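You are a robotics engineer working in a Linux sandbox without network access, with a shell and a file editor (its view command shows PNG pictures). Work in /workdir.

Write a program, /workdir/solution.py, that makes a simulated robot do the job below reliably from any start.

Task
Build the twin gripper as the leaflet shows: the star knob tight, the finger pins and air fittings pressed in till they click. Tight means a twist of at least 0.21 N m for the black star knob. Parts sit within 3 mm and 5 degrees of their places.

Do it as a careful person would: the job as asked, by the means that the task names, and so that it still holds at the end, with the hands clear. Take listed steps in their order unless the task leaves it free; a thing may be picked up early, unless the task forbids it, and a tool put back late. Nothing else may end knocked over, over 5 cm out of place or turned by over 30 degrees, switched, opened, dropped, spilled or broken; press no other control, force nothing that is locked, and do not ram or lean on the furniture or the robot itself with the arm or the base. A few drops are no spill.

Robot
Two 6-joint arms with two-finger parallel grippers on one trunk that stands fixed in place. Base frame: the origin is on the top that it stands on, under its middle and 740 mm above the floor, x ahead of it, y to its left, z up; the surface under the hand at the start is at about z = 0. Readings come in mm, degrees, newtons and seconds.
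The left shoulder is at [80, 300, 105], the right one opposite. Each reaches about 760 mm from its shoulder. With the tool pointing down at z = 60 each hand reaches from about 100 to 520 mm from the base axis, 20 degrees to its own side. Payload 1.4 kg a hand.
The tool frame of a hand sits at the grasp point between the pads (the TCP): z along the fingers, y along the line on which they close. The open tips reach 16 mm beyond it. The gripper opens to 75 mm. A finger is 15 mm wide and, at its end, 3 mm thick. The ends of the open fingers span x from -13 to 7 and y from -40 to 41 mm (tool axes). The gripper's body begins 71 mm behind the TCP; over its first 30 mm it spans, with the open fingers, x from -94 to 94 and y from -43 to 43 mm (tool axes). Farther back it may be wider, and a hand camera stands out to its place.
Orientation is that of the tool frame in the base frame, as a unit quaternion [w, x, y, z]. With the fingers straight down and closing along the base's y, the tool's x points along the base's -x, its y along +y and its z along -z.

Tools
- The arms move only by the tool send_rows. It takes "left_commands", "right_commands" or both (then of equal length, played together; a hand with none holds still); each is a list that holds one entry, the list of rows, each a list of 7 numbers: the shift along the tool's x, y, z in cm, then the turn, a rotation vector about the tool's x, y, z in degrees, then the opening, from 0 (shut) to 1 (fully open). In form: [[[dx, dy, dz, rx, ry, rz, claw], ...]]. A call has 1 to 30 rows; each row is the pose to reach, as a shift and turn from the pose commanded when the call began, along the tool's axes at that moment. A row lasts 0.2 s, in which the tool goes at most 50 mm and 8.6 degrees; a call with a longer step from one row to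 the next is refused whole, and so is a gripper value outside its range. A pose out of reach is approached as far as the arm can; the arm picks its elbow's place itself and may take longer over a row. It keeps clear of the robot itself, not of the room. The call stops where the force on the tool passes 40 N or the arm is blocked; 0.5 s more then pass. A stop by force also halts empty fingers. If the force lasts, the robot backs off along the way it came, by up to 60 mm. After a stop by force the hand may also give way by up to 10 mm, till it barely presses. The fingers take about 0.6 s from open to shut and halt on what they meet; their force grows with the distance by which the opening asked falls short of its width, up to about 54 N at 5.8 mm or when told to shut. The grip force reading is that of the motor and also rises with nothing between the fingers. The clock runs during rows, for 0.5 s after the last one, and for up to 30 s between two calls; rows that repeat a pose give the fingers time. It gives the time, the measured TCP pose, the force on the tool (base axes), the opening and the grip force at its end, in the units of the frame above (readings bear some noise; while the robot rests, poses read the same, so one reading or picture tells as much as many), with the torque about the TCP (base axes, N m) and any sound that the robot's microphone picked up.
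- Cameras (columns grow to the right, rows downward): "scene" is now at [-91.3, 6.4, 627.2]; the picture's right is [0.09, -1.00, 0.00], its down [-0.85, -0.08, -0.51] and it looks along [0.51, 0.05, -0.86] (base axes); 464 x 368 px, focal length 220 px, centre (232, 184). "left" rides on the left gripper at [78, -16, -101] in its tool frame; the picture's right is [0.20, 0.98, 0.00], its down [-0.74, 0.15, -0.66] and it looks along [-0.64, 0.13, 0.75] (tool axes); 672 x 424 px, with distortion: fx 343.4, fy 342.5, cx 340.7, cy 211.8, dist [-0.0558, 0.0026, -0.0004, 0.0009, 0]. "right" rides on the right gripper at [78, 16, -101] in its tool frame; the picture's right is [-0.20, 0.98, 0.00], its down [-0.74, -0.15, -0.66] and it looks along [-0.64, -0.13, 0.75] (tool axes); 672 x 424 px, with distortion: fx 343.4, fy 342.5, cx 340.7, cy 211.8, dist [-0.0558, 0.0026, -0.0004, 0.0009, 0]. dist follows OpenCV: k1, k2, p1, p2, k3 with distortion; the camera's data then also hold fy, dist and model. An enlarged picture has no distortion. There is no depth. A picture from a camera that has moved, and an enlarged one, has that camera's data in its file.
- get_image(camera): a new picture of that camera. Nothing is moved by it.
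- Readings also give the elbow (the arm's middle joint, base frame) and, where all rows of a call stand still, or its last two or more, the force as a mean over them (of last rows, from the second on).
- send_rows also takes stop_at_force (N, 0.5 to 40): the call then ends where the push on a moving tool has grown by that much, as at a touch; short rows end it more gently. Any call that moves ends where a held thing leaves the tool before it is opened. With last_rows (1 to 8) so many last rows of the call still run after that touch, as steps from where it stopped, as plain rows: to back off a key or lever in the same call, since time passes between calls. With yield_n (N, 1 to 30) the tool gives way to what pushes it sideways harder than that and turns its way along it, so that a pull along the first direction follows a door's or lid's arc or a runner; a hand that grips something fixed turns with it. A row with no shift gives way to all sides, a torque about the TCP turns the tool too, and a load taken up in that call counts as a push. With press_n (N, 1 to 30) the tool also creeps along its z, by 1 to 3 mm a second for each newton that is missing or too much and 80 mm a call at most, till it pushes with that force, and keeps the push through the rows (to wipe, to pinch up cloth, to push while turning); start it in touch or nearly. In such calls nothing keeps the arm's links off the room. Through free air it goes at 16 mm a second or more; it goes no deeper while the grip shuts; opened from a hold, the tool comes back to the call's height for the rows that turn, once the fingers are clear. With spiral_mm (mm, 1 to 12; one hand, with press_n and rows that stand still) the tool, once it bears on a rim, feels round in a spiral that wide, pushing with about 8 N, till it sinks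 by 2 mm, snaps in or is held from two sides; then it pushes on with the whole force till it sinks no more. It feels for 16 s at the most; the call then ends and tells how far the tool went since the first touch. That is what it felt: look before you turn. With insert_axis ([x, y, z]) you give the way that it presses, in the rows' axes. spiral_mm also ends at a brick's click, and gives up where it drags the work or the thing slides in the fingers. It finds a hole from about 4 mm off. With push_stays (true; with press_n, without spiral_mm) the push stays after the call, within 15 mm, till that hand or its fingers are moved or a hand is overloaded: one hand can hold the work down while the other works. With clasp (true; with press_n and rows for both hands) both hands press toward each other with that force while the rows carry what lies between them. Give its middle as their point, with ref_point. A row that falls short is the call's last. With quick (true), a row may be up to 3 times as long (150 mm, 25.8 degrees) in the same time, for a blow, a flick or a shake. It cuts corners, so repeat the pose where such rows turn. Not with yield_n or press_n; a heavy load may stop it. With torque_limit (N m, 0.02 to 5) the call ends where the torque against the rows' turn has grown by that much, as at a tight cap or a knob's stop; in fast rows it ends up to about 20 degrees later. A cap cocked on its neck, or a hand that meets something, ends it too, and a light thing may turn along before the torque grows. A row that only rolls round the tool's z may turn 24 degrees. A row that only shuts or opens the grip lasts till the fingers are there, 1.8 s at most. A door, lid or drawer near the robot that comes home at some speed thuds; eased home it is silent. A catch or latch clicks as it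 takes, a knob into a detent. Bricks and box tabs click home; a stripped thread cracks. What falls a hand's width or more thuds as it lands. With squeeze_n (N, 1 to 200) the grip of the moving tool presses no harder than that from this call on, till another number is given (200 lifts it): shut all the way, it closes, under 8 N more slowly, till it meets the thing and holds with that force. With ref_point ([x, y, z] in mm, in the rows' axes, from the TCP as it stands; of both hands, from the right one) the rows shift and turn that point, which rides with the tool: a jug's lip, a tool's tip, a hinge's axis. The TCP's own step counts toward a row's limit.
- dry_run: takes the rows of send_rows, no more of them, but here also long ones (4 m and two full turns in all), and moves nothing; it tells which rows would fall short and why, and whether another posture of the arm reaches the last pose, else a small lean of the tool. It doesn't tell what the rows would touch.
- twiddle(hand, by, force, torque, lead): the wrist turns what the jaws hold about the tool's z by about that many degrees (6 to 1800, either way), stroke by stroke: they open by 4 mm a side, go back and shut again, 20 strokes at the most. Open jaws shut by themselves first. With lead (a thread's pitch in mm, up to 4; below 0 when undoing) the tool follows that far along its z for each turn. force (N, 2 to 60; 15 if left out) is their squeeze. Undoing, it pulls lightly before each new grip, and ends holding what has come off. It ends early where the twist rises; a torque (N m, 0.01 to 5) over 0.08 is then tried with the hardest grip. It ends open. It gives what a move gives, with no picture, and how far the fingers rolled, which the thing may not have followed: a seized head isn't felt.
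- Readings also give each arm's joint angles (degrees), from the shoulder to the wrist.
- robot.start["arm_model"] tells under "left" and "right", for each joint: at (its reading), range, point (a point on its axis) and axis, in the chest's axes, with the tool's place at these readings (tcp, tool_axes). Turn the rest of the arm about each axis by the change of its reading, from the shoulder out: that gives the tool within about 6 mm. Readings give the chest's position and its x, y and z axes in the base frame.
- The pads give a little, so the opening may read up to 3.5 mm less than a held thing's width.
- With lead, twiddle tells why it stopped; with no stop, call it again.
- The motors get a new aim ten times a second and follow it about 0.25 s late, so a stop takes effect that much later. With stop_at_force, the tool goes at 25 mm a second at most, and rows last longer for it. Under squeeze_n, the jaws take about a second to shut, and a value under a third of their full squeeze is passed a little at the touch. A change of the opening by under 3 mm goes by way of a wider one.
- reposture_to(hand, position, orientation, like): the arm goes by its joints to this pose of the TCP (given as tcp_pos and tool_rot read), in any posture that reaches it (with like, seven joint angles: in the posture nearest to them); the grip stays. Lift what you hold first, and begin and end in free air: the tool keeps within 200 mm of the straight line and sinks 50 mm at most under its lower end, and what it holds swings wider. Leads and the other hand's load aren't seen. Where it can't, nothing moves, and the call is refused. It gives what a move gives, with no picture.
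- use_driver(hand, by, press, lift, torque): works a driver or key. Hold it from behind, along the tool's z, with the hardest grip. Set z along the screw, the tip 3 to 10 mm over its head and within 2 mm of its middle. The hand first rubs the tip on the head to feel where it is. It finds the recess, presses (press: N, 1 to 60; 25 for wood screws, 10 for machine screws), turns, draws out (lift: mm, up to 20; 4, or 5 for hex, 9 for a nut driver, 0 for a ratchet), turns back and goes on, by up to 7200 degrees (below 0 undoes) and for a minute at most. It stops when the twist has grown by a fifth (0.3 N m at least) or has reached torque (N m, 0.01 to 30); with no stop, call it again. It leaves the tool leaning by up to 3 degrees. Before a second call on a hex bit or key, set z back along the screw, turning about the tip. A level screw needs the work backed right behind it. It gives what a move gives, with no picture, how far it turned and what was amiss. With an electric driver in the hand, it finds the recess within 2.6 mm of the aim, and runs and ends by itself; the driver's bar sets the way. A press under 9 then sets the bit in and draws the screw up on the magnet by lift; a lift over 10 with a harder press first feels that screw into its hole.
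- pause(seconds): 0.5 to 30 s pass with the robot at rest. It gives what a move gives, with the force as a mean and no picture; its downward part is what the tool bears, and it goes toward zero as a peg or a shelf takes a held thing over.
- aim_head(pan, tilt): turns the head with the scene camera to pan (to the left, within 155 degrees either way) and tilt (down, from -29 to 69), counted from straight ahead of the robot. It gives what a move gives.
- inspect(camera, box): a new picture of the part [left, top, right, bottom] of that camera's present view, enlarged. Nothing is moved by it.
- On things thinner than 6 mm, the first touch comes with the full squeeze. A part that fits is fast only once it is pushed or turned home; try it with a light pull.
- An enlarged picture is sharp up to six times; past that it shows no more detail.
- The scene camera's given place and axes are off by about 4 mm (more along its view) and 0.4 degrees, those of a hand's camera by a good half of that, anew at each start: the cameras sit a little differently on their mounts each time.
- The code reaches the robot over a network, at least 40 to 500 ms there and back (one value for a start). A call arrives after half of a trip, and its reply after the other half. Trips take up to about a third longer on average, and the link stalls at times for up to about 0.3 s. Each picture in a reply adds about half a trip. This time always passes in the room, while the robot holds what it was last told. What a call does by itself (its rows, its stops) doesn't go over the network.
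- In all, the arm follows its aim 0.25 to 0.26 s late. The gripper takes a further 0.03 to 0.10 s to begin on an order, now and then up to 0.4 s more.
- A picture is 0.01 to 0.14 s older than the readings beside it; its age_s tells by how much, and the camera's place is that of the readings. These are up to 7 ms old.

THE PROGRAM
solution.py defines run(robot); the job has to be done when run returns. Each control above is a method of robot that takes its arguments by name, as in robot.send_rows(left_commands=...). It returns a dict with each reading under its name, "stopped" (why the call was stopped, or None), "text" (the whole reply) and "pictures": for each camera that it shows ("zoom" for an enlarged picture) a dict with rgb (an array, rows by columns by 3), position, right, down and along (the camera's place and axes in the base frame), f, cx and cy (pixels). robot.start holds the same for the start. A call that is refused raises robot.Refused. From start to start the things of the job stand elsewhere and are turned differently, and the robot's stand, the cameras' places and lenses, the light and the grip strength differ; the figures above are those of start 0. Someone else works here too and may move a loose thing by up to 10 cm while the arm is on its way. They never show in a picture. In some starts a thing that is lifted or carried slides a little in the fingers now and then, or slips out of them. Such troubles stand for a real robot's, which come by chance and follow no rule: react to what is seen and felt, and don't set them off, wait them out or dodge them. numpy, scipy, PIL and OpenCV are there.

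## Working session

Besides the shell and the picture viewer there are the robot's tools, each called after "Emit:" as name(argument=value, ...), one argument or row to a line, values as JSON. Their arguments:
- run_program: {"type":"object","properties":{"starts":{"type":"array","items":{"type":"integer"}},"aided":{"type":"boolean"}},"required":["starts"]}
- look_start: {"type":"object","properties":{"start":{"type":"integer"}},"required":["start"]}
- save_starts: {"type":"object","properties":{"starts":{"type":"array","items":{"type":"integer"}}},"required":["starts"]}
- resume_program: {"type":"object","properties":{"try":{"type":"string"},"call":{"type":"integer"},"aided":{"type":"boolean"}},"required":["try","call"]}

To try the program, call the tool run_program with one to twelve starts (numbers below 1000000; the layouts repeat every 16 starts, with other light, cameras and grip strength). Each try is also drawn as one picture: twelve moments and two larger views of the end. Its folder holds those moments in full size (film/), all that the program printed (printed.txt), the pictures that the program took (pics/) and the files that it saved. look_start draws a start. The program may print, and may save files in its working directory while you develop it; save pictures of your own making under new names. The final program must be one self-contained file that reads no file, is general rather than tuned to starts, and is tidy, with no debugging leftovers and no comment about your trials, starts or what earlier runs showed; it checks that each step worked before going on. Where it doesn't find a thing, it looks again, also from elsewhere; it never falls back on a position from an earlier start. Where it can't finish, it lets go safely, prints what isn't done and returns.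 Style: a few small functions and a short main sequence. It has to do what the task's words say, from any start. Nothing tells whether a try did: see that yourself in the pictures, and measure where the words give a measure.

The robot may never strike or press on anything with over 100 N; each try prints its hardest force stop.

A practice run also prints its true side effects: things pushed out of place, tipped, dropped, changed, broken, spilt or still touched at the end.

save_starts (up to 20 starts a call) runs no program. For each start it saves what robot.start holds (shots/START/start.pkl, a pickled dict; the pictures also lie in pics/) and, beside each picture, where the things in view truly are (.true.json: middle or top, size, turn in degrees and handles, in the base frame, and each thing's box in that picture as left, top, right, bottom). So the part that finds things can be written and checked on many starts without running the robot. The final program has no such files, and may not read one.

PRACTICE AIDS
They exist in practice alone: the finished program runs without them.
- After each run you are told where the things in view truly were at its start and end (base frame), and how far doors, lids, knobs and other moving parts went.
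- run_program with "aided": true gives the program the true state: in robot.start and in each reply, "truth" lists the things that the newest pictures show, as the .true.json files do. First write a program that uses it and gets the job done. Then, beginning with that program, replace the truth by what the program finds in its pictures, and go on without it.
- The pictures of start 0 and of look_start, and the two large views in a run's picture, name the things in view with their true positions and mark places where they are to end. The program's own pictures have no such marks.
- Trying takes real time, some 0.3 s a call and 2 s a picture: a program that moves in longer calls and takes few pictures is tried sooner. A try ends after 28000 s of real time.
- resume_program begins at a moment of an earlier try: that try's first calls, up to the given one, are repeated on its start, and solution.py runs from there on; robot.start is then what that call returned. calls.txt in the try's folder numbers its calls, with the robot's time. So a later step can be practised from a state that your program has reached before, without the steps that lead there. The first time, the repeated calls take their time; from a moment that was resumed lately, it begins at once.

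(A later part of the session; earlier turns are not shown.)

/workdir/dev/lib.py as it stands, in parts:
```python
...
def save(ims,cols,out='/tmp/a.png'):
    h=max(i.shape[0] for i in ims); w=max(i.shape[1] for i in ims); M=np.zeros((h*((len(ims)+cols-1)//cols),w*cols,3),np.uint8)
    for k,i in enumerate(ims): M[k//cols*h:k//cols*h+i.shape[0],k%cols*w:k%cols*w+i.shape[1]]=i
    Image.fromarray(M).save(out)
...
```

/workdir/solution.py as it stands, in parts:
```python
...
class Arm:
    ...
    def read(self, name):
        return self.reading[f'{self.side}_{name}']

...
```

Emit:
run_program(
  starts=[109,110,111,113,114,116,118,119,121,122,123,124],
)

```text
start 109: the program ran to its end; ended at 1339 s after 694 calls; force stops 1, the hardest at 40 N; side effects: none; picture: runs/037_start109/film.png
truly, at the start (base frame, mm): blue gripper unit middle [309.0, 142.0, 25.0], turned -172.0 degrees; blue gripper unit middle [228.0, 102.0, 25.0], turned 99.0 degrees; red clamp bar middle [200.0, -116.0, 6.0], turned 149.0 degrees; orange finger pin middle [447.0, -92.0, 19.0], turned 126.0 degrees; black star knob middle [59.0, 107.0, 10.0], turned 119.0 degrees; green lens middle [320.0, -525.0, 19.0], turned -90.0 degrees; scrap tray middle [235.0, 530.0, 14.0], turned -90.0 degrees; white top cap middle [225.0, -525.0, 9.0], turned -90.0 degrees; leaflet middle [586.0, 35.0, 133.0], turned -87.0 degrees; red lamp unit middle [325.0, -610.0, 19.0], turned -90.0 degrees; black terminal base middle [230.0, -610.0, 15.0], turned -90.0 degrees; leaflet middle [449.0, 690.0, 133.0], turned -90.0 degrees
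truly, at the end (base frame, mm): blue gripper unit middle [280.0, -79.0, 67.0], turned 90.0 degrees; blue gripper unit middle [280.0, 19.0, 67.0], turned -90.0 degrees; red clamp bar middle [281.0, -30.0, 59.0], turned 88.0 degrees; orange finger pin middle [269.0, -85.0, 102.0], turned 129.0 degrees; orange finger pin middle [291.0, 25.0, 102.0], turned 40.0 degrees; orange finger pin middle [269.0, 25.0, 102.0], turned 97.0 degrees; black star knob middle [280.0, -30.0, 75.0], turned -143.0 degrees; brass air fitting middle [243.0, -5.0, 37.0], turned 66.0 degrees; brass air fitting middle [243.0, -55.0, 37.0], turned -104.0 degrees; yellow lamp unit middle [235.0, -440.0, 19.0], turned -90.0 degrees; white top cap middle [225.0, -525.0, 9.0], turned -90.0 degrees; green lens middle [320.0, -525.0, 19.0], turned -90.0 degrees; scrap tray middle [235.0, 530.0, 14.0], turned -90.0 degrees; black terminal base middle [230.0, -610.0, 15.0], turned -90.0 degrees; red lamp unit middle [325.0, -610.0, 19.0], turned -90.0 degrees; leaflet middle [449.0, 690.0, 133.0], turned -90.0 degrees
The twin gripper is built.

start 110: the program ran to its end; ended at 1201 s after 526 calls; force stops 0; side effects: none; picture: runs/037_start110/film.png
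truly, at the start (base frame, mm): blue gripper unit middle [310.0, 96.0, 25.0], turned -71.0 degrees; blue gripper unit middle [109.0, 146.0, 25.0], turned -129.0 degrees; red clamp bar middle [374.0, 191.0, 6.0], turned 116.0 degrees; orange finger pin middle [441.0, -337.0, 19.0], turned -92.0 degrees; black star knob middle [122.0, -34.0, 10.0], turned 22.0 degrees; brass air fitting middle [401.0, -254.0, 15.0], turned -156.0 degrees; scrap tray middle [235.0, 430.0, 14.0], turned -90.0 degrees; leaflet middle [588.0, -102.0, 133.0], turned -92.0 degrees; leaflet middle [449.0, 590.0, 133.0], turned -90.0 degrees; yellow lamp unit middle [235.0, -540.0, 19.0], turned -90.0 degrees; green lens middle [320.0, -625.0, 19.0], turned -90.0 degrees; white top cap middle [225.0, -625.0, 9.0], turned -90.0 degrees; red lamp unit middle [325.0, -710.0, 19.0], turned -90.0 degrees
truly, at the end (base frame, mm): blue gripper unit middle [280.0, -81.0, 67.0], turned -90.0 degrees; blue gripper unit middle [280.0, -179.0, 67.0], turned 90.0 degrees; red clamp bar middle [280.0, -131.0, 59.0], turned 89.0 degrees; orange finger pin middle [291.0, -185.0, 102.0], turned 57.0 degrees; orange finger pin middle [269.0, -185.0, 102.0], turned 100.0 degrees; orange finger pin middle [269.0, -75.0, 102.0], turned -74.0 degrees; orange finger pin middle [291.0, -75.0, 102.0], turned -6.0 degrees; black star knob middle [280.0, -130.0, 75.0], turned 73.0 degrees; brass air fitting middle [243.0, -105.0, 37.0], turned 130.0 degrees; brass air fitting middle [243.0, -155.0, 37.0], turned -46.0 degrees; scrap tray middle [235.0, 430.0, 14.0], turned -90.0 degrees; yellow lamp unit middle [235.0, -540.0, 19.0], turned -90.0 degrees; white top cap middle [225.0, -625.0, 9.0], turned -90.0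 degrees; green lens middle [320.0, -625.0, 19.0], turned -90.0 degrees; leaflet middle [449.0, 590.0, 133.0], turned -90.0 degrees; black terminal base middle [230.0, -710.0, 15.0], turned -90.0 degrees
The twin gripper is built.

start 111: the program ran to its end; ended at 2166 s after 1178 calls; force stops 0; side effects: tg knob on the floor; picture: runs/037_start111/film.png
truly, at the start (base frame, mm): blue gripper unit middle [262.0, 156.0, 25.0], turned -89.0 degrees; blue gripper unit middle [129.0, 51.0, 25.0], turned 115.0 degrees; red clamp bar middle [405.0, 187.0, 6.0], turned -71.0 degrees; orange finger pin middle [441.0, -78.0, 19.0], turned -169.0 degrees; orange finger pin middle [386.0, -180.0, 19.0], turned 127.0 degrees; black star knob middle [161.0, 205.0, 10.0], turned -42.0 degrees; yellow lamp unit middle [235.0, -390.0, 19.0], turned -90.0 degrees; green lens middle [320.0, -475.0, 19.0], turned -90.0 degrees; leaflet middle [566.0, -81.0, 133.0], turned -90.0 degrees; black terminal base middle [230.0, -560.0, 15.0], turned -90.0 degrees; scrap tray middle [235.0, 580.0, 14.0], turned -90.0 degrees; leaflet middle [549.0, -680.0, 133.0], turned -90.0 degrees; leaflet middle [449.0, 740.0, 133.0], turned -90.0 degrees
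truly, at the end (base frame, mm): blue gripper unit middle [280.0, -29.0, 67.0], turned 89.0 degrees; blue gripper unit middle [280.0, 70.0, 67.0], turned -90.0 degrees; red clamp bar middle [280.0, 21.0, 60.0], turned -90.0 degrees; orange finger pin middle [298.0, -290.0, 19.0], turned -60.0 degrees; orange finger pin middle [441.0, -78.0, 19.0], turned -169.0 degrees; orange finger pin middle [307.0, -346.0, 19.0], turned 37.0 degrees; orange finger pin middle [386.0, -180.0, 19.0], turned 127.0 degrees; brass air fitting middle [145.0, -178.0, 15.0], turned 104.0 degrees; yellow lamp unit middle [235.0, -390.0, 19.0], turned -90.0 degrees; white top cap middle [225.0, -475.0, 9.0], turned -90.0 degrees; green lens middle [320.0, -475.0, 19.0], turned -90.0 degrees; black terminal base middle [230.0, -560.0, 15.0], turned -90.0 degrees; scrap tray middle [235.0, 580.0, 14.0], turned -90.0 degrees; red lamp unit middle [325.0, -560.0, 19.0], turned -90.0 degrees; leaflet middle [449.0, 740.0, 133.0], turned -90.0 degrees; leaflet middle [549.0, -680.0, 133.0], turned -90.0 degrees
Trouble: stopped in row 1 (right hand): the held thing left the tool.
Trouble: the star knob has gone.
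Trouble: the star knob has gone.
Trouble: no star knob was found.
Trouble: stopped in row 13 (left hand): the held thing left the tool.
Trouble: the star knob has gone.
Trouble: stopped in row 1 (left hand): the held thing left the tool.
Trouble: no star knob was found.
Trouble: no star knob was found.
Trouble: no star knob was found.
Trouble: no star knob was found.
Trouble: no star knob was found.
Trouble: no star knob was found.
Not done: 1 x star knob, 4 x finger pin, 2 x air fitting, tightening the star knob

start 113: the program ran to its end; ended at 1034 s after 564 calls; force stops 0; side effects: none; picture: runs/037_start113/film.png
truly, at the start (base frame, mm): blue gripper unit middle [262.0, 345.0, 25.0], turned 170.0 degrees; blue gripper unit middle [324.0, 212.0, 25.0], turned 152.0 degrees; red clamp bar middle [332.0, 530.0, 6.0], turned -74.0 degrees; orange finger pin middle [240.0, -47.0, 19.0], turned -144.0 degrees; black star knob middle [233.0, 288.0, 10.0], turned -167.0 degrees; green lens middle [270.0, -325.0, 19.0], turned -90.0 degrees; red lamp unit middle [275.0, -410.0, 19.0], turned -90.0 degrees; leaflet middle [503.0, 111.0, 133.0], turned -91.0 degrees; yellow lamp unit middle [185.0, -240.0, 19.0], turned -90.0 degrees; white top cap middle [175.0, -325.0, 9.0], turned -90.0 degrees; leaflet middle [499.0, -530.0, 133.0], turned -90.0 degrees
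truly, at the end (base frame, mm): blue gripper unit middle [230.0, 121.0, 67.0], turned 91.0 degrees; blue gripper unit middle [230.0, 219.0, 67.0], turned -90.0 degrees; red clamp bar middle [229.0, 170.0, 59.0], turned 89.0 degrees; orange finger pin middle [219.0, 225.0, 102.0], turned 52.0 degrees; orange finger pin middle [219.0, 115.0, 102.0], turned 171.0 degrees; orange finger pin middle [241.0, 115.0, 102.0], turned -9.0 degrees; orange finger pin middle [241.0, 225.0, 102.0], turned -157.0 degrees; black star knob middle [230.0, 170.0, 75.0], turned 158.0 degrees; brass air fitting middle [193.0, 195.0, 37.0], turned 16.0 degrees; red lamp unit middle [275.0, -410.0, 19.0], turned -90.0 degrees; black terminal base middle [180.0, -410.0, 15.0], turned -90.0 degrees; green lens middle [270.0, -325.0, 19.0], turned -90.0 degrees; white top cap middle [175.0, -325.0, 9.0], turned -90.0 degrees; yellow lamp unit middle [185.0, -240.0, 19.0], turned -90.0 degrees; leaflet middle [499.0, -530.0, 133.0], turned -90.0 degrees; scrap tray middle [185.0, 730.0, 14.0], turned -90.0 degrees
The twin gripper is built.

start 114: the program ran to its end; ended at 1220 s after 634 calls; force stops 0; side effects: none; picture: runs/037_start114/film.png
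truly, at the start (base frame, mm): blue gripper unit middle [396.0, 69.0, 25.0], turned -156.0 degrees; red clamp bar middle [256.0, 237.0, 6.0], turned -72.0 degrees; orange finger pin middle [256.0, -241.0, 19.0], turned -71.0 degrees; orange finger pin middle [283.0, -316.0, 19.0], turned 18.0 degrees; orange finger pin middle [137.0, -89.0, 19.0], turned 158.0 degrees; black star knob middle [210.0, 158.0, 10.0], turned 177.0 degrees; brass air fitting middle [380.0, -140.0, 15.0], turned 175.0 degrees; green lens middle [320.0, -425.0, 19.0], turned -90.0 degrees; yellow lamp unit middle [235.0, -340.0, 19.0], turned -90.0 degrees; red lamp unit middle [325.0, -510.0, 19.0], turned -90.0 degrees; black terminal base middle [230.0, -510.0, 15.0], turned -90.0 degrees; leaflet middle [561.0, -41.0, 133.0], turned -97.0 degrees; leaflet middle [549.0, -630.0, 133.0], turned -90.0 degrees; scrap tray middle [235.0, 630.0, 14.0], turned -90.0 degrees
truly, at the end (base frame, mm): blue gripper unit middle [280.0, 119.0, 67.0], turned -90.0 degrees; blue gripper unit middle [280.0, 20.0, 67.0], turned 91.0 degrees; red clamp bar middle [280.0, 69.0, 59.0], turned -91.0 degrees; orange finger pin middle [291.0, 15.0, 102.0], turned -146.0 degrees; orange finger pin middle [291.0, 125.0, 102.0], turned 166.0 degrees; orange finger pin middle [269.0, 15.0, 102.0], turned -97.0 degrees; orange finger pin middle [269.0, 125.0, 102.0], turned 113.0 degrees; black star knob middle [280.0, 70.0, 75.0], turned -93.0 degrees; brass air fitting middle [243.0, 95.0, 37.0], turned -100.0 degrees; brass air fitting middle [243.0, 45.0, 37.0], turned -107.0 degrees; white top cap middle [225.0, -425.0, 9.0], turned -90.0 degrees; green lens middle [320.0, -425.0, 19.0], turned -90.0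 degrees; yellow lamp unit middle [235.0, -340.0, 19.0], turned -90.0 degrees; black terminal base middle [230.0, -510.0, 15.0], turned -90.0 degrees; red lamp unit middle [325.0, -510.0, 19.0], turned -90.0 degrees; leaflet middle [549.0, -630.0, 133.0], turned -90.0 degrees
Trouble: the gripper unit is not where it was.
The twin gripper is built.

start 116: the program ran to its end; ended at 1078 s after 517 calls; force stops 0; side effects: none; picture: runs/037_start116/film.png
truly, at the start (base frame, mm): blue gripper unit middle [302.0, 74.0, 25.0], turned -105.0 degrees; blue gripper unit middle [274.0, 149.0, 25.0], turned 132.0 degrees; red clamp bar middle [403.0, -105.0, 6.0], turned -26.0 degrees; black star knob middle [98.0, 33.0, 10.0], turned 26.0 degrees; leaflet middle [573.0, -102.0, 133.0], turned -85.0 degrees; green lens middle [320.0, -525.0, 19.0], turned -90.0 degrees; scrap tray middle [235.0, 530.0, 14.0], turned -90.0 degrees; white top cap middle [225.0, -525.0, 9.0], turned -90.0 degrees; red lamp unit middle [325.0, -610.0, 19.0], turned -90.0 degrees; black terminal base middle [230.0, -610.0, 15.0], turned -90.0 degrees; leaflet middle [449.0, 690.0, 133.0], turned -90.0 degrees
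truly, at the end (base frame, mm): blue gripper unit middle [280.0, -80.0, 67.0], turned 90.0 degrees; blue gripper unit middle [280.0, 19.0, 67.0], turned -90.0 degrees; red clamp bar middle [279.0, -31.0, 59.0], turned 89.0 degrees; orange finger pin middle [269.0, -85.0, 102.0], turned -146.0 degrees; orange finger pin middle [269.0, 25.0, 102.0], turned 138.0 degrees; orange finger pin middle [291.0, 25.0, 102.0], turned 22.0 degrees; orange finger pin middle [291.0, -85.0, 102.0], turned 7.0 degrees; black star knob middle [280.0, -30.0, 75.0], turned 77.0 degrees; brass air fitting middle [243.0, -5.0, 37.0], turned 116.0 degrees; brass air fitting middle [243.0, -55.0, 37.0], turned -52.0 degrees; yellow lamp unit middle [235.0, -440.0, 19.0], turned -90.0 degrees; scrap tray middle [235.0, 530.0, 14.0], turned -90.0 degrees; white top cap middle [225.0, -525.0, 9.0], turned -90.0 degrees; green lens middle [320.0, -525.0, 19.0], turned -90.0 degrees; black terminal base middle [230.0, -610.0, 15.0], turned -90.0 degrees; red lamp unit middle [325.0, -610.0, 19.0], turned -90.0 degrees
The twin gripper is built.

start 118: the program ran to its end; ended at 1170 s after 576 calls; force stops 1, the hardest at 40 N; side effects: none; picture: runs/037_start118/film.png
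truly, at the start (base frame, mm): blue gripper unit middle [392.0, 9.0, 25.0], turned -147.0 degrees; blue gripper unit middle [156.0, -7.0, 25.0], turned -166.0 degrees; red clamp bar middle [313.0, 217.0, 6.0], turned -170.0 degrees; orange finger pin middle [401.0, 90.0, 19.0], turned 75.0 degrees; black star knob middle [417.0, 239.0, 10.0], turned -177.0 degrees; green lens middle [320.0, -425.0, 19.0], turned -90.0 degrees; yellow lamp unit middle [235.0, -340.0, 19.0], turned -90.0 degrees; red lamp unit middle [325.0, -510.0, 19.0], turned -90.0 degrees; black terminal base middle [230.0, -510.0, 15.0], turned -90.0 degrees; leaflet middle [570.0, 33.0, 133.0], turned -94.0 degrees; leaflet middle [549.0, -630.0, 133.0], turned -90.0 degrees; scrap tray middle [235.0, 630.0, 14.0], turned -90.0 degrees
truly, at the end (base frame, mm): blue gripper unit middle [280.0, 21.0, 67.0], turned 89.0 degrees; blue gripper unit middle [280.0, 119.0, 67.0], turned -89.0 degrees; red clamp bar middle [281.0, 70.0, 59.0], turned 89.0 degrees; orange finger pin middle [269.0, 125.0, 102.0], turned 135.0 degrees; orange finger pin middle [291.0, 125.0, 102.0], turned 157.0 degrees; orange finger pin middle [291.0, 15.0, 102.0], turned 159.0 degrees; orange finger pin middle [269.0, 15.0, 102.0], turned 164.0 degrees; black star knob middle [280.0, 70.0, 75.0], turned -123.0 degrees; brass air fitting middle [243.0, 45.0, 37.0], turned -31.0 degrees; brass air fitting middle [243.0, 95.0, 37.0], turned -104.0 degrees; white top cap middle [225.0, -425.0, 9.0], turned -90.0 degrees; green lens middle [320.0, -425.0, 19.0], turned -90.0 degrees; black terminal base middle [230.0, -510.0, 15.0], turned -90.0 degrees; yellow lamp unit middle [235.0, -340.0, 19.0], turned -90.0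 degrees; red lamp unit middle [325.0, -510.0, 19.0], turned -90.0 degrees; leaflet middle [549.0, -630.0, 133.0], turned -90.0 degrees
The twin gripper is built.

start 119: the program ran to its end; ended at 1217 s after 651 calls; force stops 0; side effects: none; picture: runs/037_start119/film.png
truly, at the start (base frame, mm): blue gripper unit middle [378.0, 201.0, 25.0], turned -158.0 degrees; blue gripper unit middle [157.0, -109.0, 25.0], turned 93.0 degrees; red clamp bar middle [103.0, 113.0, 6.0], turned 1.0 degrees; orange finger pin middle [169.0, -47.0, 19.0], turned -116.0 degrees; orange finger pin middle [381.0, 32.0, 19.0], turned 113.0 degrees; orange finger pin middle [397.0, -155.0, 19.0], turned 170.0 degrees; orange finger pin middle [382.0, -117.0, 19.0], turned 115.0 degrees; black star knob middle [44.0, -81.0, 10.0], turned -18.0 degrees; brass air fitting middle [139.0, -229.0, 15.0], turned -156.0 degrees; brass air fitting middle [264.0, -242.0, 15.0], turned 172.0 degrees; scrap tray middle [235.0, 430.0, 14.0], turned -90.0 degrees; leaflet middle [526.0, -94.0, 133.0], turned -89.0 degrees; leaflet middle [449.0, 590.0, 133.0], turned -90.0 degrees; yellow lamp unit middle [235.0, -540.0, 19.0], turned -90.0 degrees; green lens middle [320.0, -625.0, 19.0], turned -90.0 degrees; white top cap middle [225.0, -625.0, 9.0], turned -90.0 degrees
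truly, at the end (base frame, mm): blue gripper unit middle [280.0, -179.0, 67.0], turned 89.0 degrees; blue gripper unit middle [280.0, -81.0, 67.0], turned -90.0 degrees; red clamp bar middle [281.0, -129.0, 59.0], turned 88.0 degrees; orange finger pin middle [269.0, -75.0, 102.0], turned -175.0 degrees; orange finger pin middle [291.0, -185.0, 102.0], turned 96.0 degrees; orange finger pin middle [291.0, -75.0, 102.0], turned 126.0 degrees; orange finger pin middle [269.0, -185.0, 102.0], turned 40.0 degrees; black star knob middle [280.0, -130.0, 75.0], turned 45.0 degrees; brass air fitting middle [243.0, -155.0, 37.0], turned -83.0 degrees; brass air fitting middle [243.0, -105.0, 37.0], turned 21.0 degrees; scrap tray middle [235.0, 430.0, 14.0], turned -90.0 degrees; yellow lamp unit middle [235.0, -540.0, 19.0], turned -90.0 degrees; white top cap middle [225.0, -625.0, 9.0], turned -90.0 degrees; green lens middle [320.0, -625.0, 19.0], turned -90.0 degrees; leaflet middle [449.0, 590.0, 133.0], turned -90.0 degrees; black terminal base middle [230.0, -710.0, 15.0], turned -90.0 degrees
Trouble: stopped in row 9 (left hand): the held thing left the tool.
Trouble: the clamp bar has gone.
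The twin gripper is built.

start 121: the program ran to its end; ended at 1126 s after 537 calls; force stops 0; side effects: none; picture: runs/037_start121/film.png
truly, at the start (base frame, mm): blue gripper unit middle [421.0, 74.0, 25.0], turned -100.0 degrees; blue gripper unit middle [456.0, 323.0, 25.0], turned -72.0 degrees; red clamp bar middle [264.0, 187.0, 6.0], turned -154.0 degrees; yellow lamp unit middle [235.0, -390.0, 19.0], turned -90.0 degrees; green lens middle [320.0, -475.0, 19.0], turned -90.0 degrees; leaflet middle [585.0, 33.0, 133.0], turned -93.0 degrees; scrap tray middle [235.0, 580.0, 14.0], turned -90.0 degrees; leaflet middle [549.0, -680.0, 133.0], turned -90.0 degrees; leaflet middle [449.0, 740.0, 133.0], turned -90.0 degrees
truly, at the end (base frame, mm): blue gripper unit middle [280.0, 69.0, 67.0], turned -90.0 degrees; blue gripper unit middle [280.0, -30.0, 67.0], turned 90.0 degrees; red clamp bar middle [280.0, 19.0, 59.0], turned 89.0 degrees; orange finger pin middle [291.0, 75.0, 102.0], turned 27.0 degrees; orange finger pin middle [269.0, 75.0, 102.0], turned -48.0 degrees; orange finger pin middle [269.0, -35.0, 102.0], turned 16.0 degrees; black star knob middle [280.0, 20.0, 75.0], turned -113.0 degrees; brass air fitting middle [243.0, 45.0, 37.0], turned 158.0 degrees; brass air fitting middle [243.0, -5.0, 37.0], turned 106.0 degrees; yellow lamp unit middle [235.0, -390.0, 19.0], turned -90.0 degrees; white top cap middle [225.0, -475.0, 9.0], turned -90.0 degrees; green lens middle [320.0, -475.0, 19.0], turned -90.0 degrees; black terminal base middle [230.0, -560.0, 15.0], turned -90.0 degrees; scrap tray middle [235.0, 580.0, 14.0], turned -90.0 degrees; red lamp unit middle [325.0, -560.0, 19.0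], turned -90.0 degrees; leaflet middle [449.0, 740.0, 133.0], turned -90.0 degrees
The twin gripper is built.

start 122: the program ran to its end; ended at 1005 s after 514 calls; force stops 0; side effects: none; picture: runs/037_start122/film.png
truly, at the start (base frame, mm): blue gripper unit middle [97.0, 91.0, 25.0], turned 64.0 degrees; blue gripper unit middle [321.0, 469.0, 25.0], turned 123.0 degrees; red clamp bar middle [359.0, 307.0, 6.0], turned 64.0 degrees; orange finger pin middle [464.0, -165.0, 19.0], turned 11.0 degrees; orange finger pin middle [380.0, 201.0, 19.0], turned 19.0 degrees; black star knob middle [456.0, 180.0, 10.0], turned 170.0 degrees; brass air fitting middle [375.0, 165.0, 15.0], turned -63.0 degrees; green lens middle [320.0, -375.0, 19.0], turned -90.0 degrees; yellow lamp unit middle [235.0, -290.0, 19.0], turned -90.0 degrees; red lamp unit middle [325.0, -460.0, 19.0], turned -90.0 degrees; white top cap middle [225.0, -375.0, 9.0], turned -90.0 degrees; leaflet middle [592.0, 61.0, 133.0], turned -90.0 degrees; leaflet middle [549.0, -580.0, 133.0], turned -90.0 degrees; scrap tray middle [235.0, 680.0, 14.0], turned -90.0 degrees
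truly, at the end (base frame, mm): blue gripper unit middle [280.0, 71.0, 67.0], turned 90.0 degrees; blue gripper unit middle [280.0, 169.0, 67.0], turned -90.0 degrees; red clamp bar middle [281.0, 120.0, 59.0], turned -92.0 degrees; orange finger pin middle [291.0, 65.0, 102.0], turned 56.0 degrees; orange finger pin middle [269.0, 65.0, 102.0], turned 35.0 degrees; orange finger pin middle [269.0, 175.0, 102.0], turned -27.0 degrees; orange finger pin middle [291.0, 175.0, 102.0], turned 180.0 degrees; black star knob middle [280.0, 120.0, 75.0], turned -92.0 degrees; brass air fitting middle [243.0, 145.0, 37.0], turned -134.0 degrees; brass air fitting middle [243.0, 95.0, 37.0], turned 88.0 degrees; black terminal base middle [230.0, -460.0, 15.0], turned -90.0 degrees; white top cap middle [225.0, -375.0, 9.0], turned -90.0 degrees; green lens middle [320.0, -375.0, 19.0], turned -90.0 degrees; red lamp unit middle [325.0, -460.0, 19.0], turned -90.0 degrees; yellow lamp unit middle [235.0, -290.0, 19.0], turned -90.0 degrees; scrap tray middle [235.0, 680.0, 14.0], turned -90.0 degrees
The twin gripper is built.

start 123: the program ran to its end; ended at 2112 s after 577 calls; force stops 0; side effects: none; picture: runs/037_start123/film.png
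truly, at the start (base frame, mm): blue gripper unit middle [126.0, 132.0, 25.0], turned 26.0 degrees; blue gripper unit middle [336.0, 317.0, 25.0], turned -97.0 degrees; red clamp bar middle [175.0, 248.0, 6.0], turned -65.0 degrees; orange finger pin middle [391.0, -165.0, 19.0], turned 173.0 degrees; black star knob middle [268.0, 361.0, 10.0], turned -116.0 degrees; green lens middle [320.0, -325.0, 19.0], turned -90.0 degrees; leaflet middle [561.0, 236.0, 133.0], turned -85.0 degrees; red lamp unit middle [325.0, -410.0, 19.0], turned -90.0 degrees; yellow lamp unit middle [235.0, -240.0, 19.0], turned -90.0 degrees; white top cap middle [225.0, -325.0, 9.0], turned -90.0 degrees; leaflet middle [549.0, -530.0, 133.0], turned -90.0 degrees
truly, at the end (base frame, mm): blue gripper unit middle [280.0, 220.0, 67.0], turned -90.0 degrees; blue gripper unit middle [280.0, 121.0, 67.0], turned 90.0 degrees; red clamp bar middle [175.0, 248.0, 6.0], turned -65.0 degrees; orange finger pin middle [447.0, -28.0, 19.0], turned 89.0 degrees; orange finger pin middle [267.0, -23.0, 19.0], turned 97.0 degrees; orange finger pin middle [391.0, -165.0, 19.0], turned 173.0 degrees; black star knob middle [268.0, 361.0, 10.0], turned -116.0 degrees; brass air fitting middle [308.0, 258.0, 15.0], turned -11.0 degrees; brass air fitting middle [201.0, 86.0, 15.0], turned -88.0 degrees; black terminal base middle [230.0, -410.0, 15.0], turned -90.0 degrees; red lamp unit middle [325.0, -410.0, 19.0], turned -90.0 degrees; white top cap middle [225.0, -325.0, 9.0], turned -90.0 degrees; green lens middle [320.0, -325.0, 19.0], turned -90.0 degrees; yellow lamp unit middle [235.0, -240.0, 19.0], turned -90.0 degrees; leaflet middle [549.0, -530.0, 133.0], turned -90.0 degrees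; leaflet middle [561.0, 236.0, 133.0], turned -85.0 degrees
Trouble: the left hand is held back.
Trouble: the clamp bar cannot be reached.
Trouble: no clamp bar was found.
Trouble: the clamp bar cannot be reached.
Trouble: the clamp bar cannot be reached.
Trouble: no clamp bar was found.
Trouble: the clamp bar cannot be reached.
Trouble: the clamp bar cannot be reached.
Trouble: no clamp bar was found.
Trouble: the clamp bar cannot be reached.
Trouble: the clamp bar cannot be reached.
Trouble: no clamp bar was found.
Trouble: the clamp bar cannot be reached.
Trouble: the clamp bar cannot be reached.
Trouble: no clamp bar was found.
Trouble: the clamp bar cannot be reached.
Trouble: the clamp bar cannot be reached.
Trouble: no clamp bar was found.
Trouble: the clamp bar cannot be reached.
Trouble: the clamp bar cannot be reached.
Trouble: no clamp bar was found.
Not done: 1 x clamp bar, 1 x star knob, 4 x finger pin, 2 x air fitting, tightening the star knob

start 124: the program ran to its end; ended at 1219 s after 652 calls; force stops 0; side effects: none; picture: runs/037_start124/film.png
truly, at the start (base frame, mm): blue gripper unit middle [371.0, 209.0, 25.0], turned 83.0 degrees; blue gripper unit middle [250.0, 363.0, 25.0], turned 69.0 degrees; red clamp bar middle [124.0, 171.0, 6.0], turned 106.0 degrees; orange finger pin middle [412.0, -197.0, 19.0], turned -123.0 degrees; orange finger pin middle [131.0, -182.0, 19.0], turned -129.0 degrees; orange finger pin middle [421.0, -73.0, 19.0], turned 2.0 degrees; brass air fitting middle [372.0, -139.0, 15.0], turned -156.0 degrees; green lens middle [320.0, -375.0, 19.0], turned -90.0 degrees; yellow lamp unit middle [235.0, -290.0, 19.0], turned -90.0 degrees; red lamp unit middle [325.0, -460.0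, 19.0], turned -90.0 degrees; white top cap middle [225.0, -375.0, 9.0], turned -90.0 degrees; leaflet middle [570.0, 137.0, 133.0], turned -87.0 degrees; leaflet middle [549.0, -580.0, 133.0], turned -90.0 degrees; scrap tray middle [235.0, 680.0, 14.0], turned -90.0 degrees
truly, at the end (base frame, mm): blue gripper unit middle [280.0, 169.0, 67.0], turned -90.0 degrees; blue gripper unit middle [280.0, 71.0, 67.0], turned 90.0 degrees; red clamp bar middle [281.0, 120.0, 59.0], turned 89.0 degrees; orange finger pin middle [291.0, 175.0, 102.0], turned -76.0 degrees; orange finger pin middle [291.0, 65.0, 102.0], turned 116.0 degrees; orange finger pin middle [269.0, 175.0, 102.0], turned 55.0 degrees; orange finger pin middle [269.0, 65.0, 102.0], turned 124.0 degrees; black star knob middle [280.0, 120.0, 75.0], turned -51.0 degrees; brass air fitting middle [243.0, 145.0, 37.0], turned -76.0 degrees; brass air fitting middle [243.0, 95.0, 37.0], turned -110.0 degrees; black terminal base middle [230.0, -460.0, 15.0], turned -90.0 degrees; white top cap middle [225.0, -375.0, 9.0], turned -90.0 degrees; green lens middle [320.0, -375.0, 19.0], turned -90.0 degrees; red lamp unit middle [325.0, -460.0, 19.0], turned -90.0 degrees; yellow lamp unit middle [235.0, -290.0, 19.0], turned -90.0 degrees; scrap tray middle [235.0, 680.0, 14.0], turned -90.0 degrees
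Trouble: the star knob is not where it was.
The twin gripper is built.
```

```bash
cd /workdir && wc -l solution.py && grep -n "TIME_LIMIT" solution.py && python3 -c "import ast;ast.parse(open('solution.py').read());print('parses')" && grep -n "open(\|pickle\|truth\|imwrite\|\.save(" solution.py | head; ls runs | grep ^037; ls runs/037_start109 runs/037_start109/film; for s in 109 111 113 118 121 123; do echo "== $s"; tail -n 14 runs/037_start$s/printed.txt; done
```

```text
1515 solution.py
749:TIME_LIMIT = 2100       # seconds, after which no further part is taken up
807:        return max(arm.reading['time_s'] for arm in self.arms) > TIME_LIMIT
parses
037_start109
037_start110
037_start111
037_start113
037_start114
037_start116
037_start118
037_start119
037_start121
037_start122
037_start123
037_start124
runs/037_start109:
calls.txt
film
film.png
pics
printed.txt
solution.py

runs/037_start109/film:
00_0s.png
01_24s.png
02_96s.png
03_145s.png
04_224s.png
05_314s.png
06_478s.png
07_655s.png
08_855s.png
09_1007s.png
10_1179s.png
11_1339s.png
== 109
The twin gripper is built.
== 111
Trouble: stopped in row 1 (right hand): the held thing left the tool.
Trouble: the star knob has gone.
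Trouble: the star knob has gone.
Trouble: no star knob was found.
Trouble: stopped in row 13 (left hand): the held thing left the tool.
Trouble: the star knob has gone.
Trouble: stopped in row 1 (left hand): the held thing left the tool.
Trouble: no star knob was found.
Trouble: no star knob was found.
Trouble: no star knob was found.
Trouble: no star knob was found.
Trouble: no star knob was found.
Trouble: no star knob was found.
Not done: 1 x star knob, 4 x finger pin, 2 x air fitting, tightening the star knob
== 113
The twin gripper is built.
== 118
The twin gripper is built.
== 121
The twin gripper is built.
== 123
Trouble: no clamp bar was found.
Trouble: the clamp bar cannot be reached.
Trouble: the clamp bar cannot be reached.
Trouble: no clamp bar was found.
Trouble: the clamp bar cannot be reached.
Trouble: the clamp bar cannot be reached.
Trouble: no clamp bar was found.
Trouble: the clamp bar cannot be reached.
Trouble: the clamp bar cannot be reached.
Trouble: no clamp bar was found.
Trouble: the clamp bar cannot be reached.
Trouble: the clamp bar cannot be reached.
Trouble: no clamp bar was found.
Not done: 1 x clamp bar, 1 x star knob, 4 x finger pin, 2 x air fitting, tightening the star knob
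```

View /workdir/runs/037_start109/film.png

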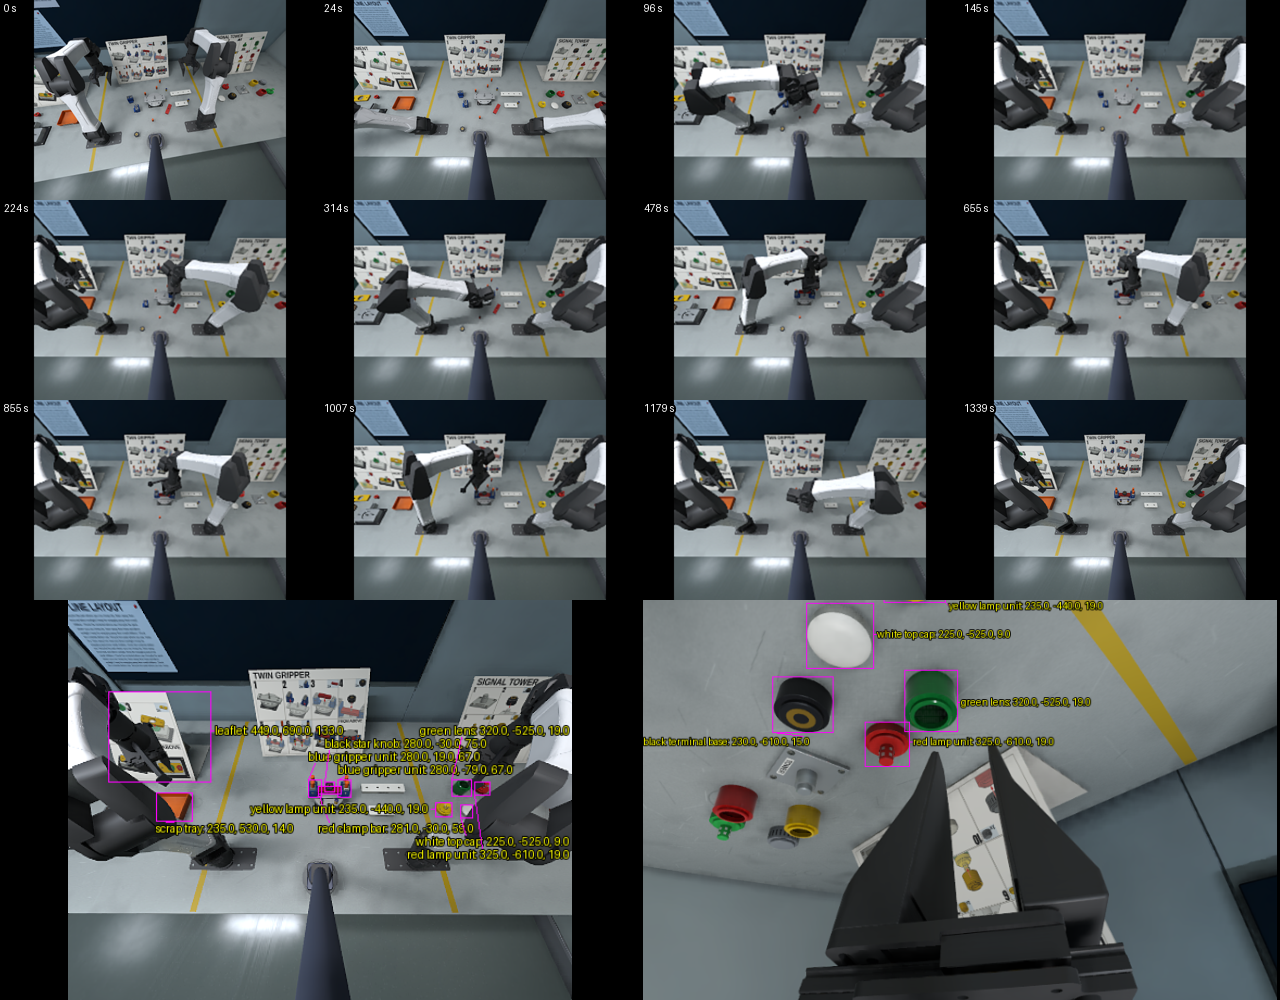

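View /workdir/runs/037_start113/film.png

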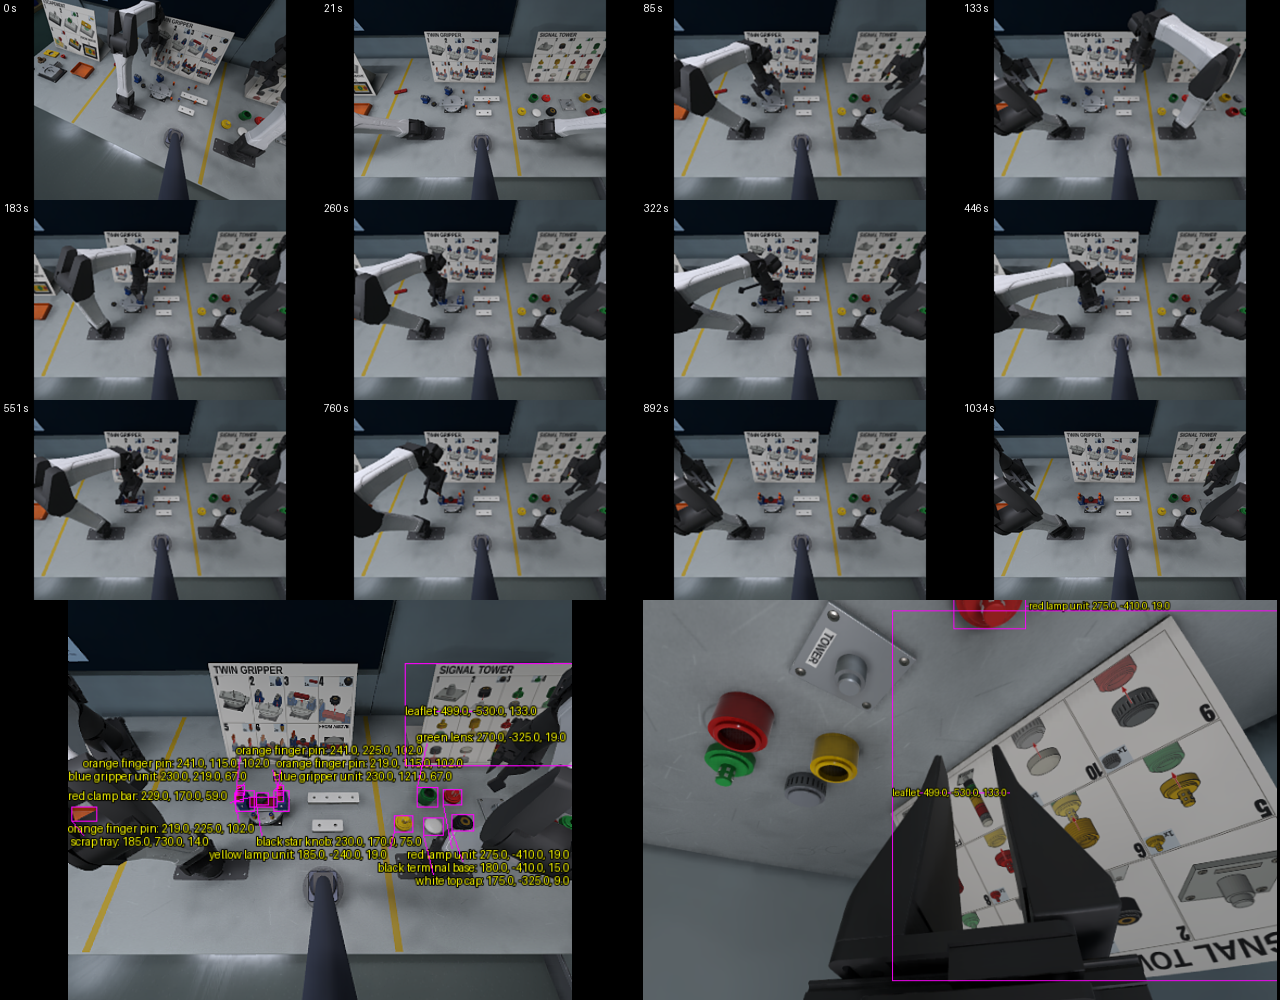

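View /workdir/runs/037_start121/film.png

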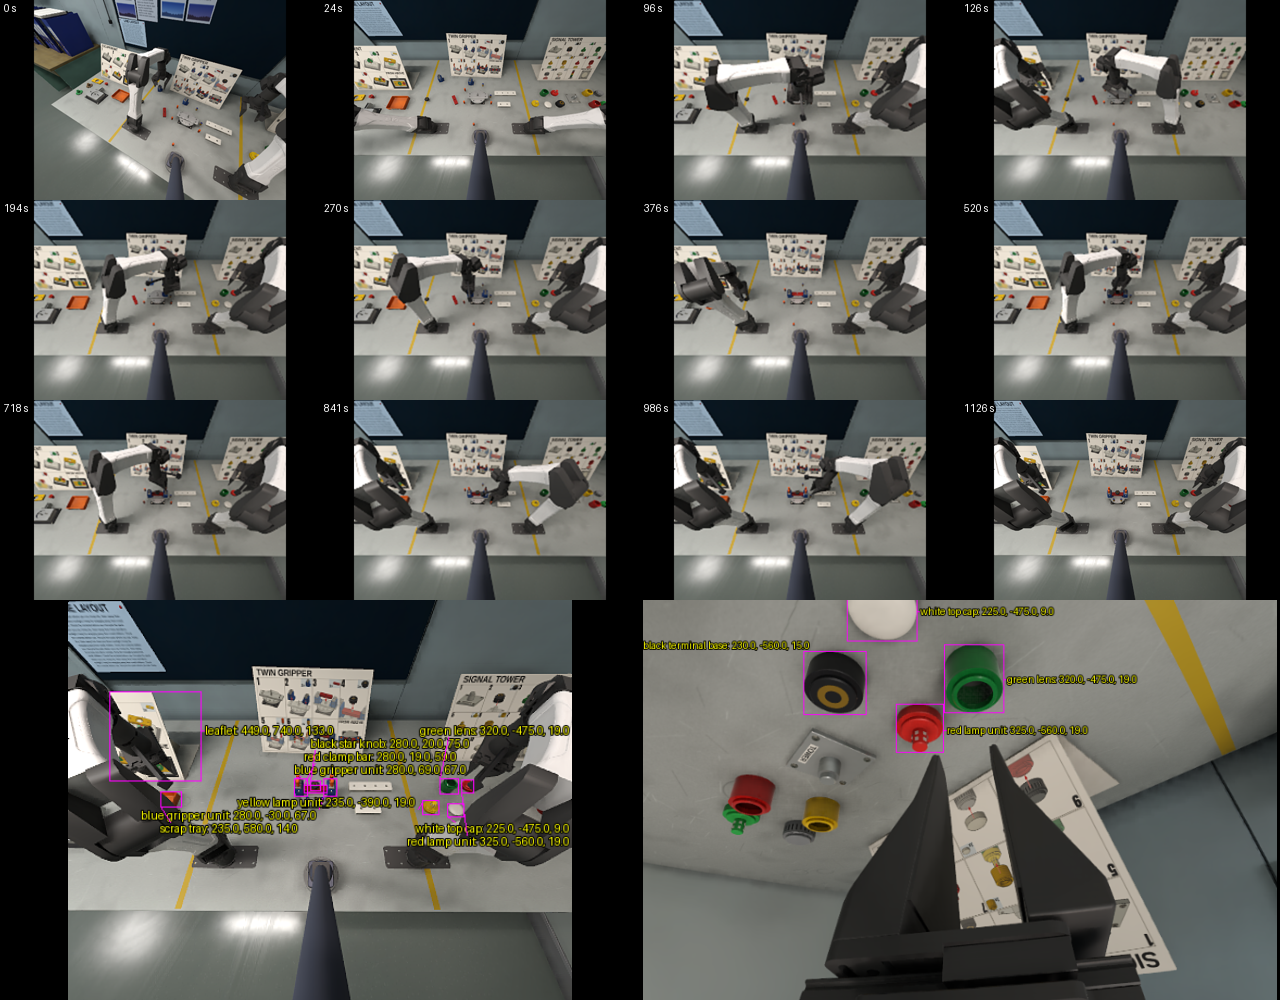

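```bash
cd /workdir && ls runs | sed 's/.*start//' | sort -n | uniq | tr '\n' ' '; echo; cmp solution.py runs/037_start109/solution.py && echo same; uptime; for s in 109 113 121; do ls runs/037_start$s/pics/*.png | tail -n 5; done
python3 - <<'E'
from PIL import Image
import glob
out=Image.new('RGB',(1500,420))
for i,(s,c) in enumerate([(109,(0.52,0.47)),(113,(0.385,0.50)),(121,(0.49,0.47))]):
    im=Image.open(sorted(glob.glob(f'runs/037_start{s}/film/*.png'))[-1]); w,h=im.size
    x,y=c[0]*w,c[1]*h; r=w*0.075
    out.paste(im.crop((int(x-r),int(y-r*.84),int(x+r),int(y+r*.84))).resize((500,420),Image.LANCZOS),(500*i,0))
out.save('/tmp/ends037.png')
E
```

```text
0 1 2 3 4 5 6 7 8 9 10 11 12 13 14 15 16 17 18 19 20 22 23 24 25 26 27 28 32 33 34 35 36 37 38 39 40 41 42 43 44 45 46 47 48 49 50 51 52 53 54 55 56 57 58 59 60 61 62 63 64 65 66 67 68 69 72 75 76 77 78 79 80 81 82 83 84 85 88 91 92 93 94 95 96 97 98 100 102 103 105 107 108 109 110 111 113 114 116 118 119 121 122 123 124 
same
 04:58:27 up 22:53,  0 users,  load average: 0.16, 0.76, 2.28
runs/037_start109/pics/698_zoom.png
runs/037_start109/pics/715_zoom.png
runs/037_start109/pics/716_zoom.png
runs/037_start109/pics/728_zoom.png
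runs/037_start109/pics/729_zoom.png
runs/037_start113/pics/579_zoom.png
runs/037_start113/pics/586_zoom.png
runs/037_start113/pics/587_zoom.png
runs/037_start113/pics/589_zoom.png
runs/037_start113/pics/590_zoom.png
runs/037_start121/pics/557_zoom.png
runs/037_start121/pics/564_zoom.png
runs/037_start121/pics/565_zoom.png
runs/037_start121/pics/567_zoom.png
runs/037_start121/pics/568_zoom.png
```

View /tmp/ends037.png

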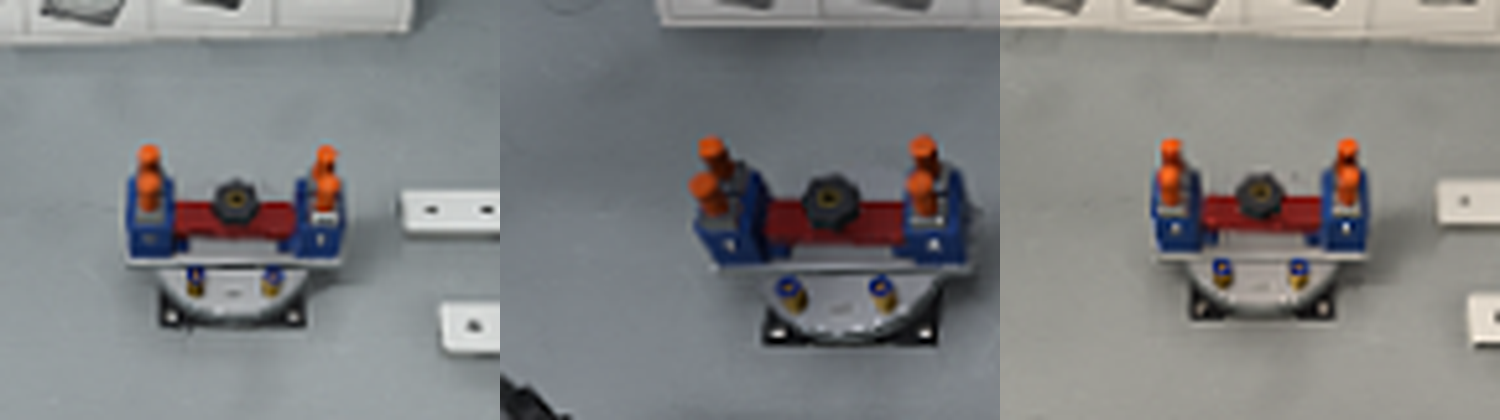

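Emit:
run_program(
  starts=[125],
)

```text
start 125: the program ran to its end; ended at 1239 s after 711 calls; force stops 0; side effects: none; picture: runs/038_start125/film.png
truly, at the start (base frame, mm): blue gripper unit middle [309.0, 142.0, 25.0], turned -172.0 degrees; blue gripper unit middle [228.0, 102.0, 25.0], turned 99.0 degrees; red clamp bar middle [200.0, -116.0, 6.0], turned 149.0 degrees; orange finger pin middle [447.0, -92.0, 19.0], turned 126.0 degrees; black star knob middle [59.0, 107.0, 10.0], turned 119.0 degrees; green lens middle [320.0, -525.0, 19.0], turned -90.0 degrees; scrap tray middle [235.0, 530.0, 14.0], turned -90.0 degrees; white top cap middle [225.0, -525.0, 9.0], turned -90.0 degrees; leaflet middle [586.0, 35.0, 133.0], turned -87.0 degrees; red lamp unit middle [325.0, -610.0, 19.0], turned -90.0 degrees; black terminal base middle [230.0, -610.0, 15.0], turned -90.0 degrees; leaflet middle [449.0, 690.0, 133.0], turned -90.0 degrees
truly, at the end (base frame, mm): blue gripper unit middle [280.0, -79.0, 67.0], turned 91.0 degrees; blue gripper unit middle [280.0, 19.0, 67.0], turned -89.0 degrees; red clamp bar middle [281.0, -30.0, 59.0], turned 88.0 degrees; orange finger pin middle [291.0, -85.0, 102.0], turned -171.0 degrees; orange finger pin middle [269.0, -85.0, 102.0], turned 145.0 degrees; orange finger pin middle [269.0, 25.0, 102.0], turned 146.0 degrees; orange finger pin middle [291.0, 25.0, 102.0], turned -110.0 degrees; black star knob middle [280.0, -30.0, 75.0], turned -155.0 degrees; brass air fitting middle [243.0, -5.0, 37.0], turned 76.0 degrees; brass air fitting middle [243.0, -55.0, 37.0], turned -106.0 degrees; yellow lamp unit middle [235.0, -440.0, 19.0], turned -90.0 degrees;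 white top cap middle [225.0, -525.0, 9.0], turned -90.0 degrees; green lens middle [320.0, -525.0, 19.0], turned -90.0 degrees; scrap tray middle [235.0, 530.0, 14.0], turned -90.0 degrees; black terminal base middle [230.0, -610.0, 15.0], turned -90.0 degrees; red lamp unit middle [325.0, -610.0, 19.0], turned -90.0 degrees
Trouble: stopped in row 9 (right hand): the held thing left the tool.
The twin gripper is built.
```

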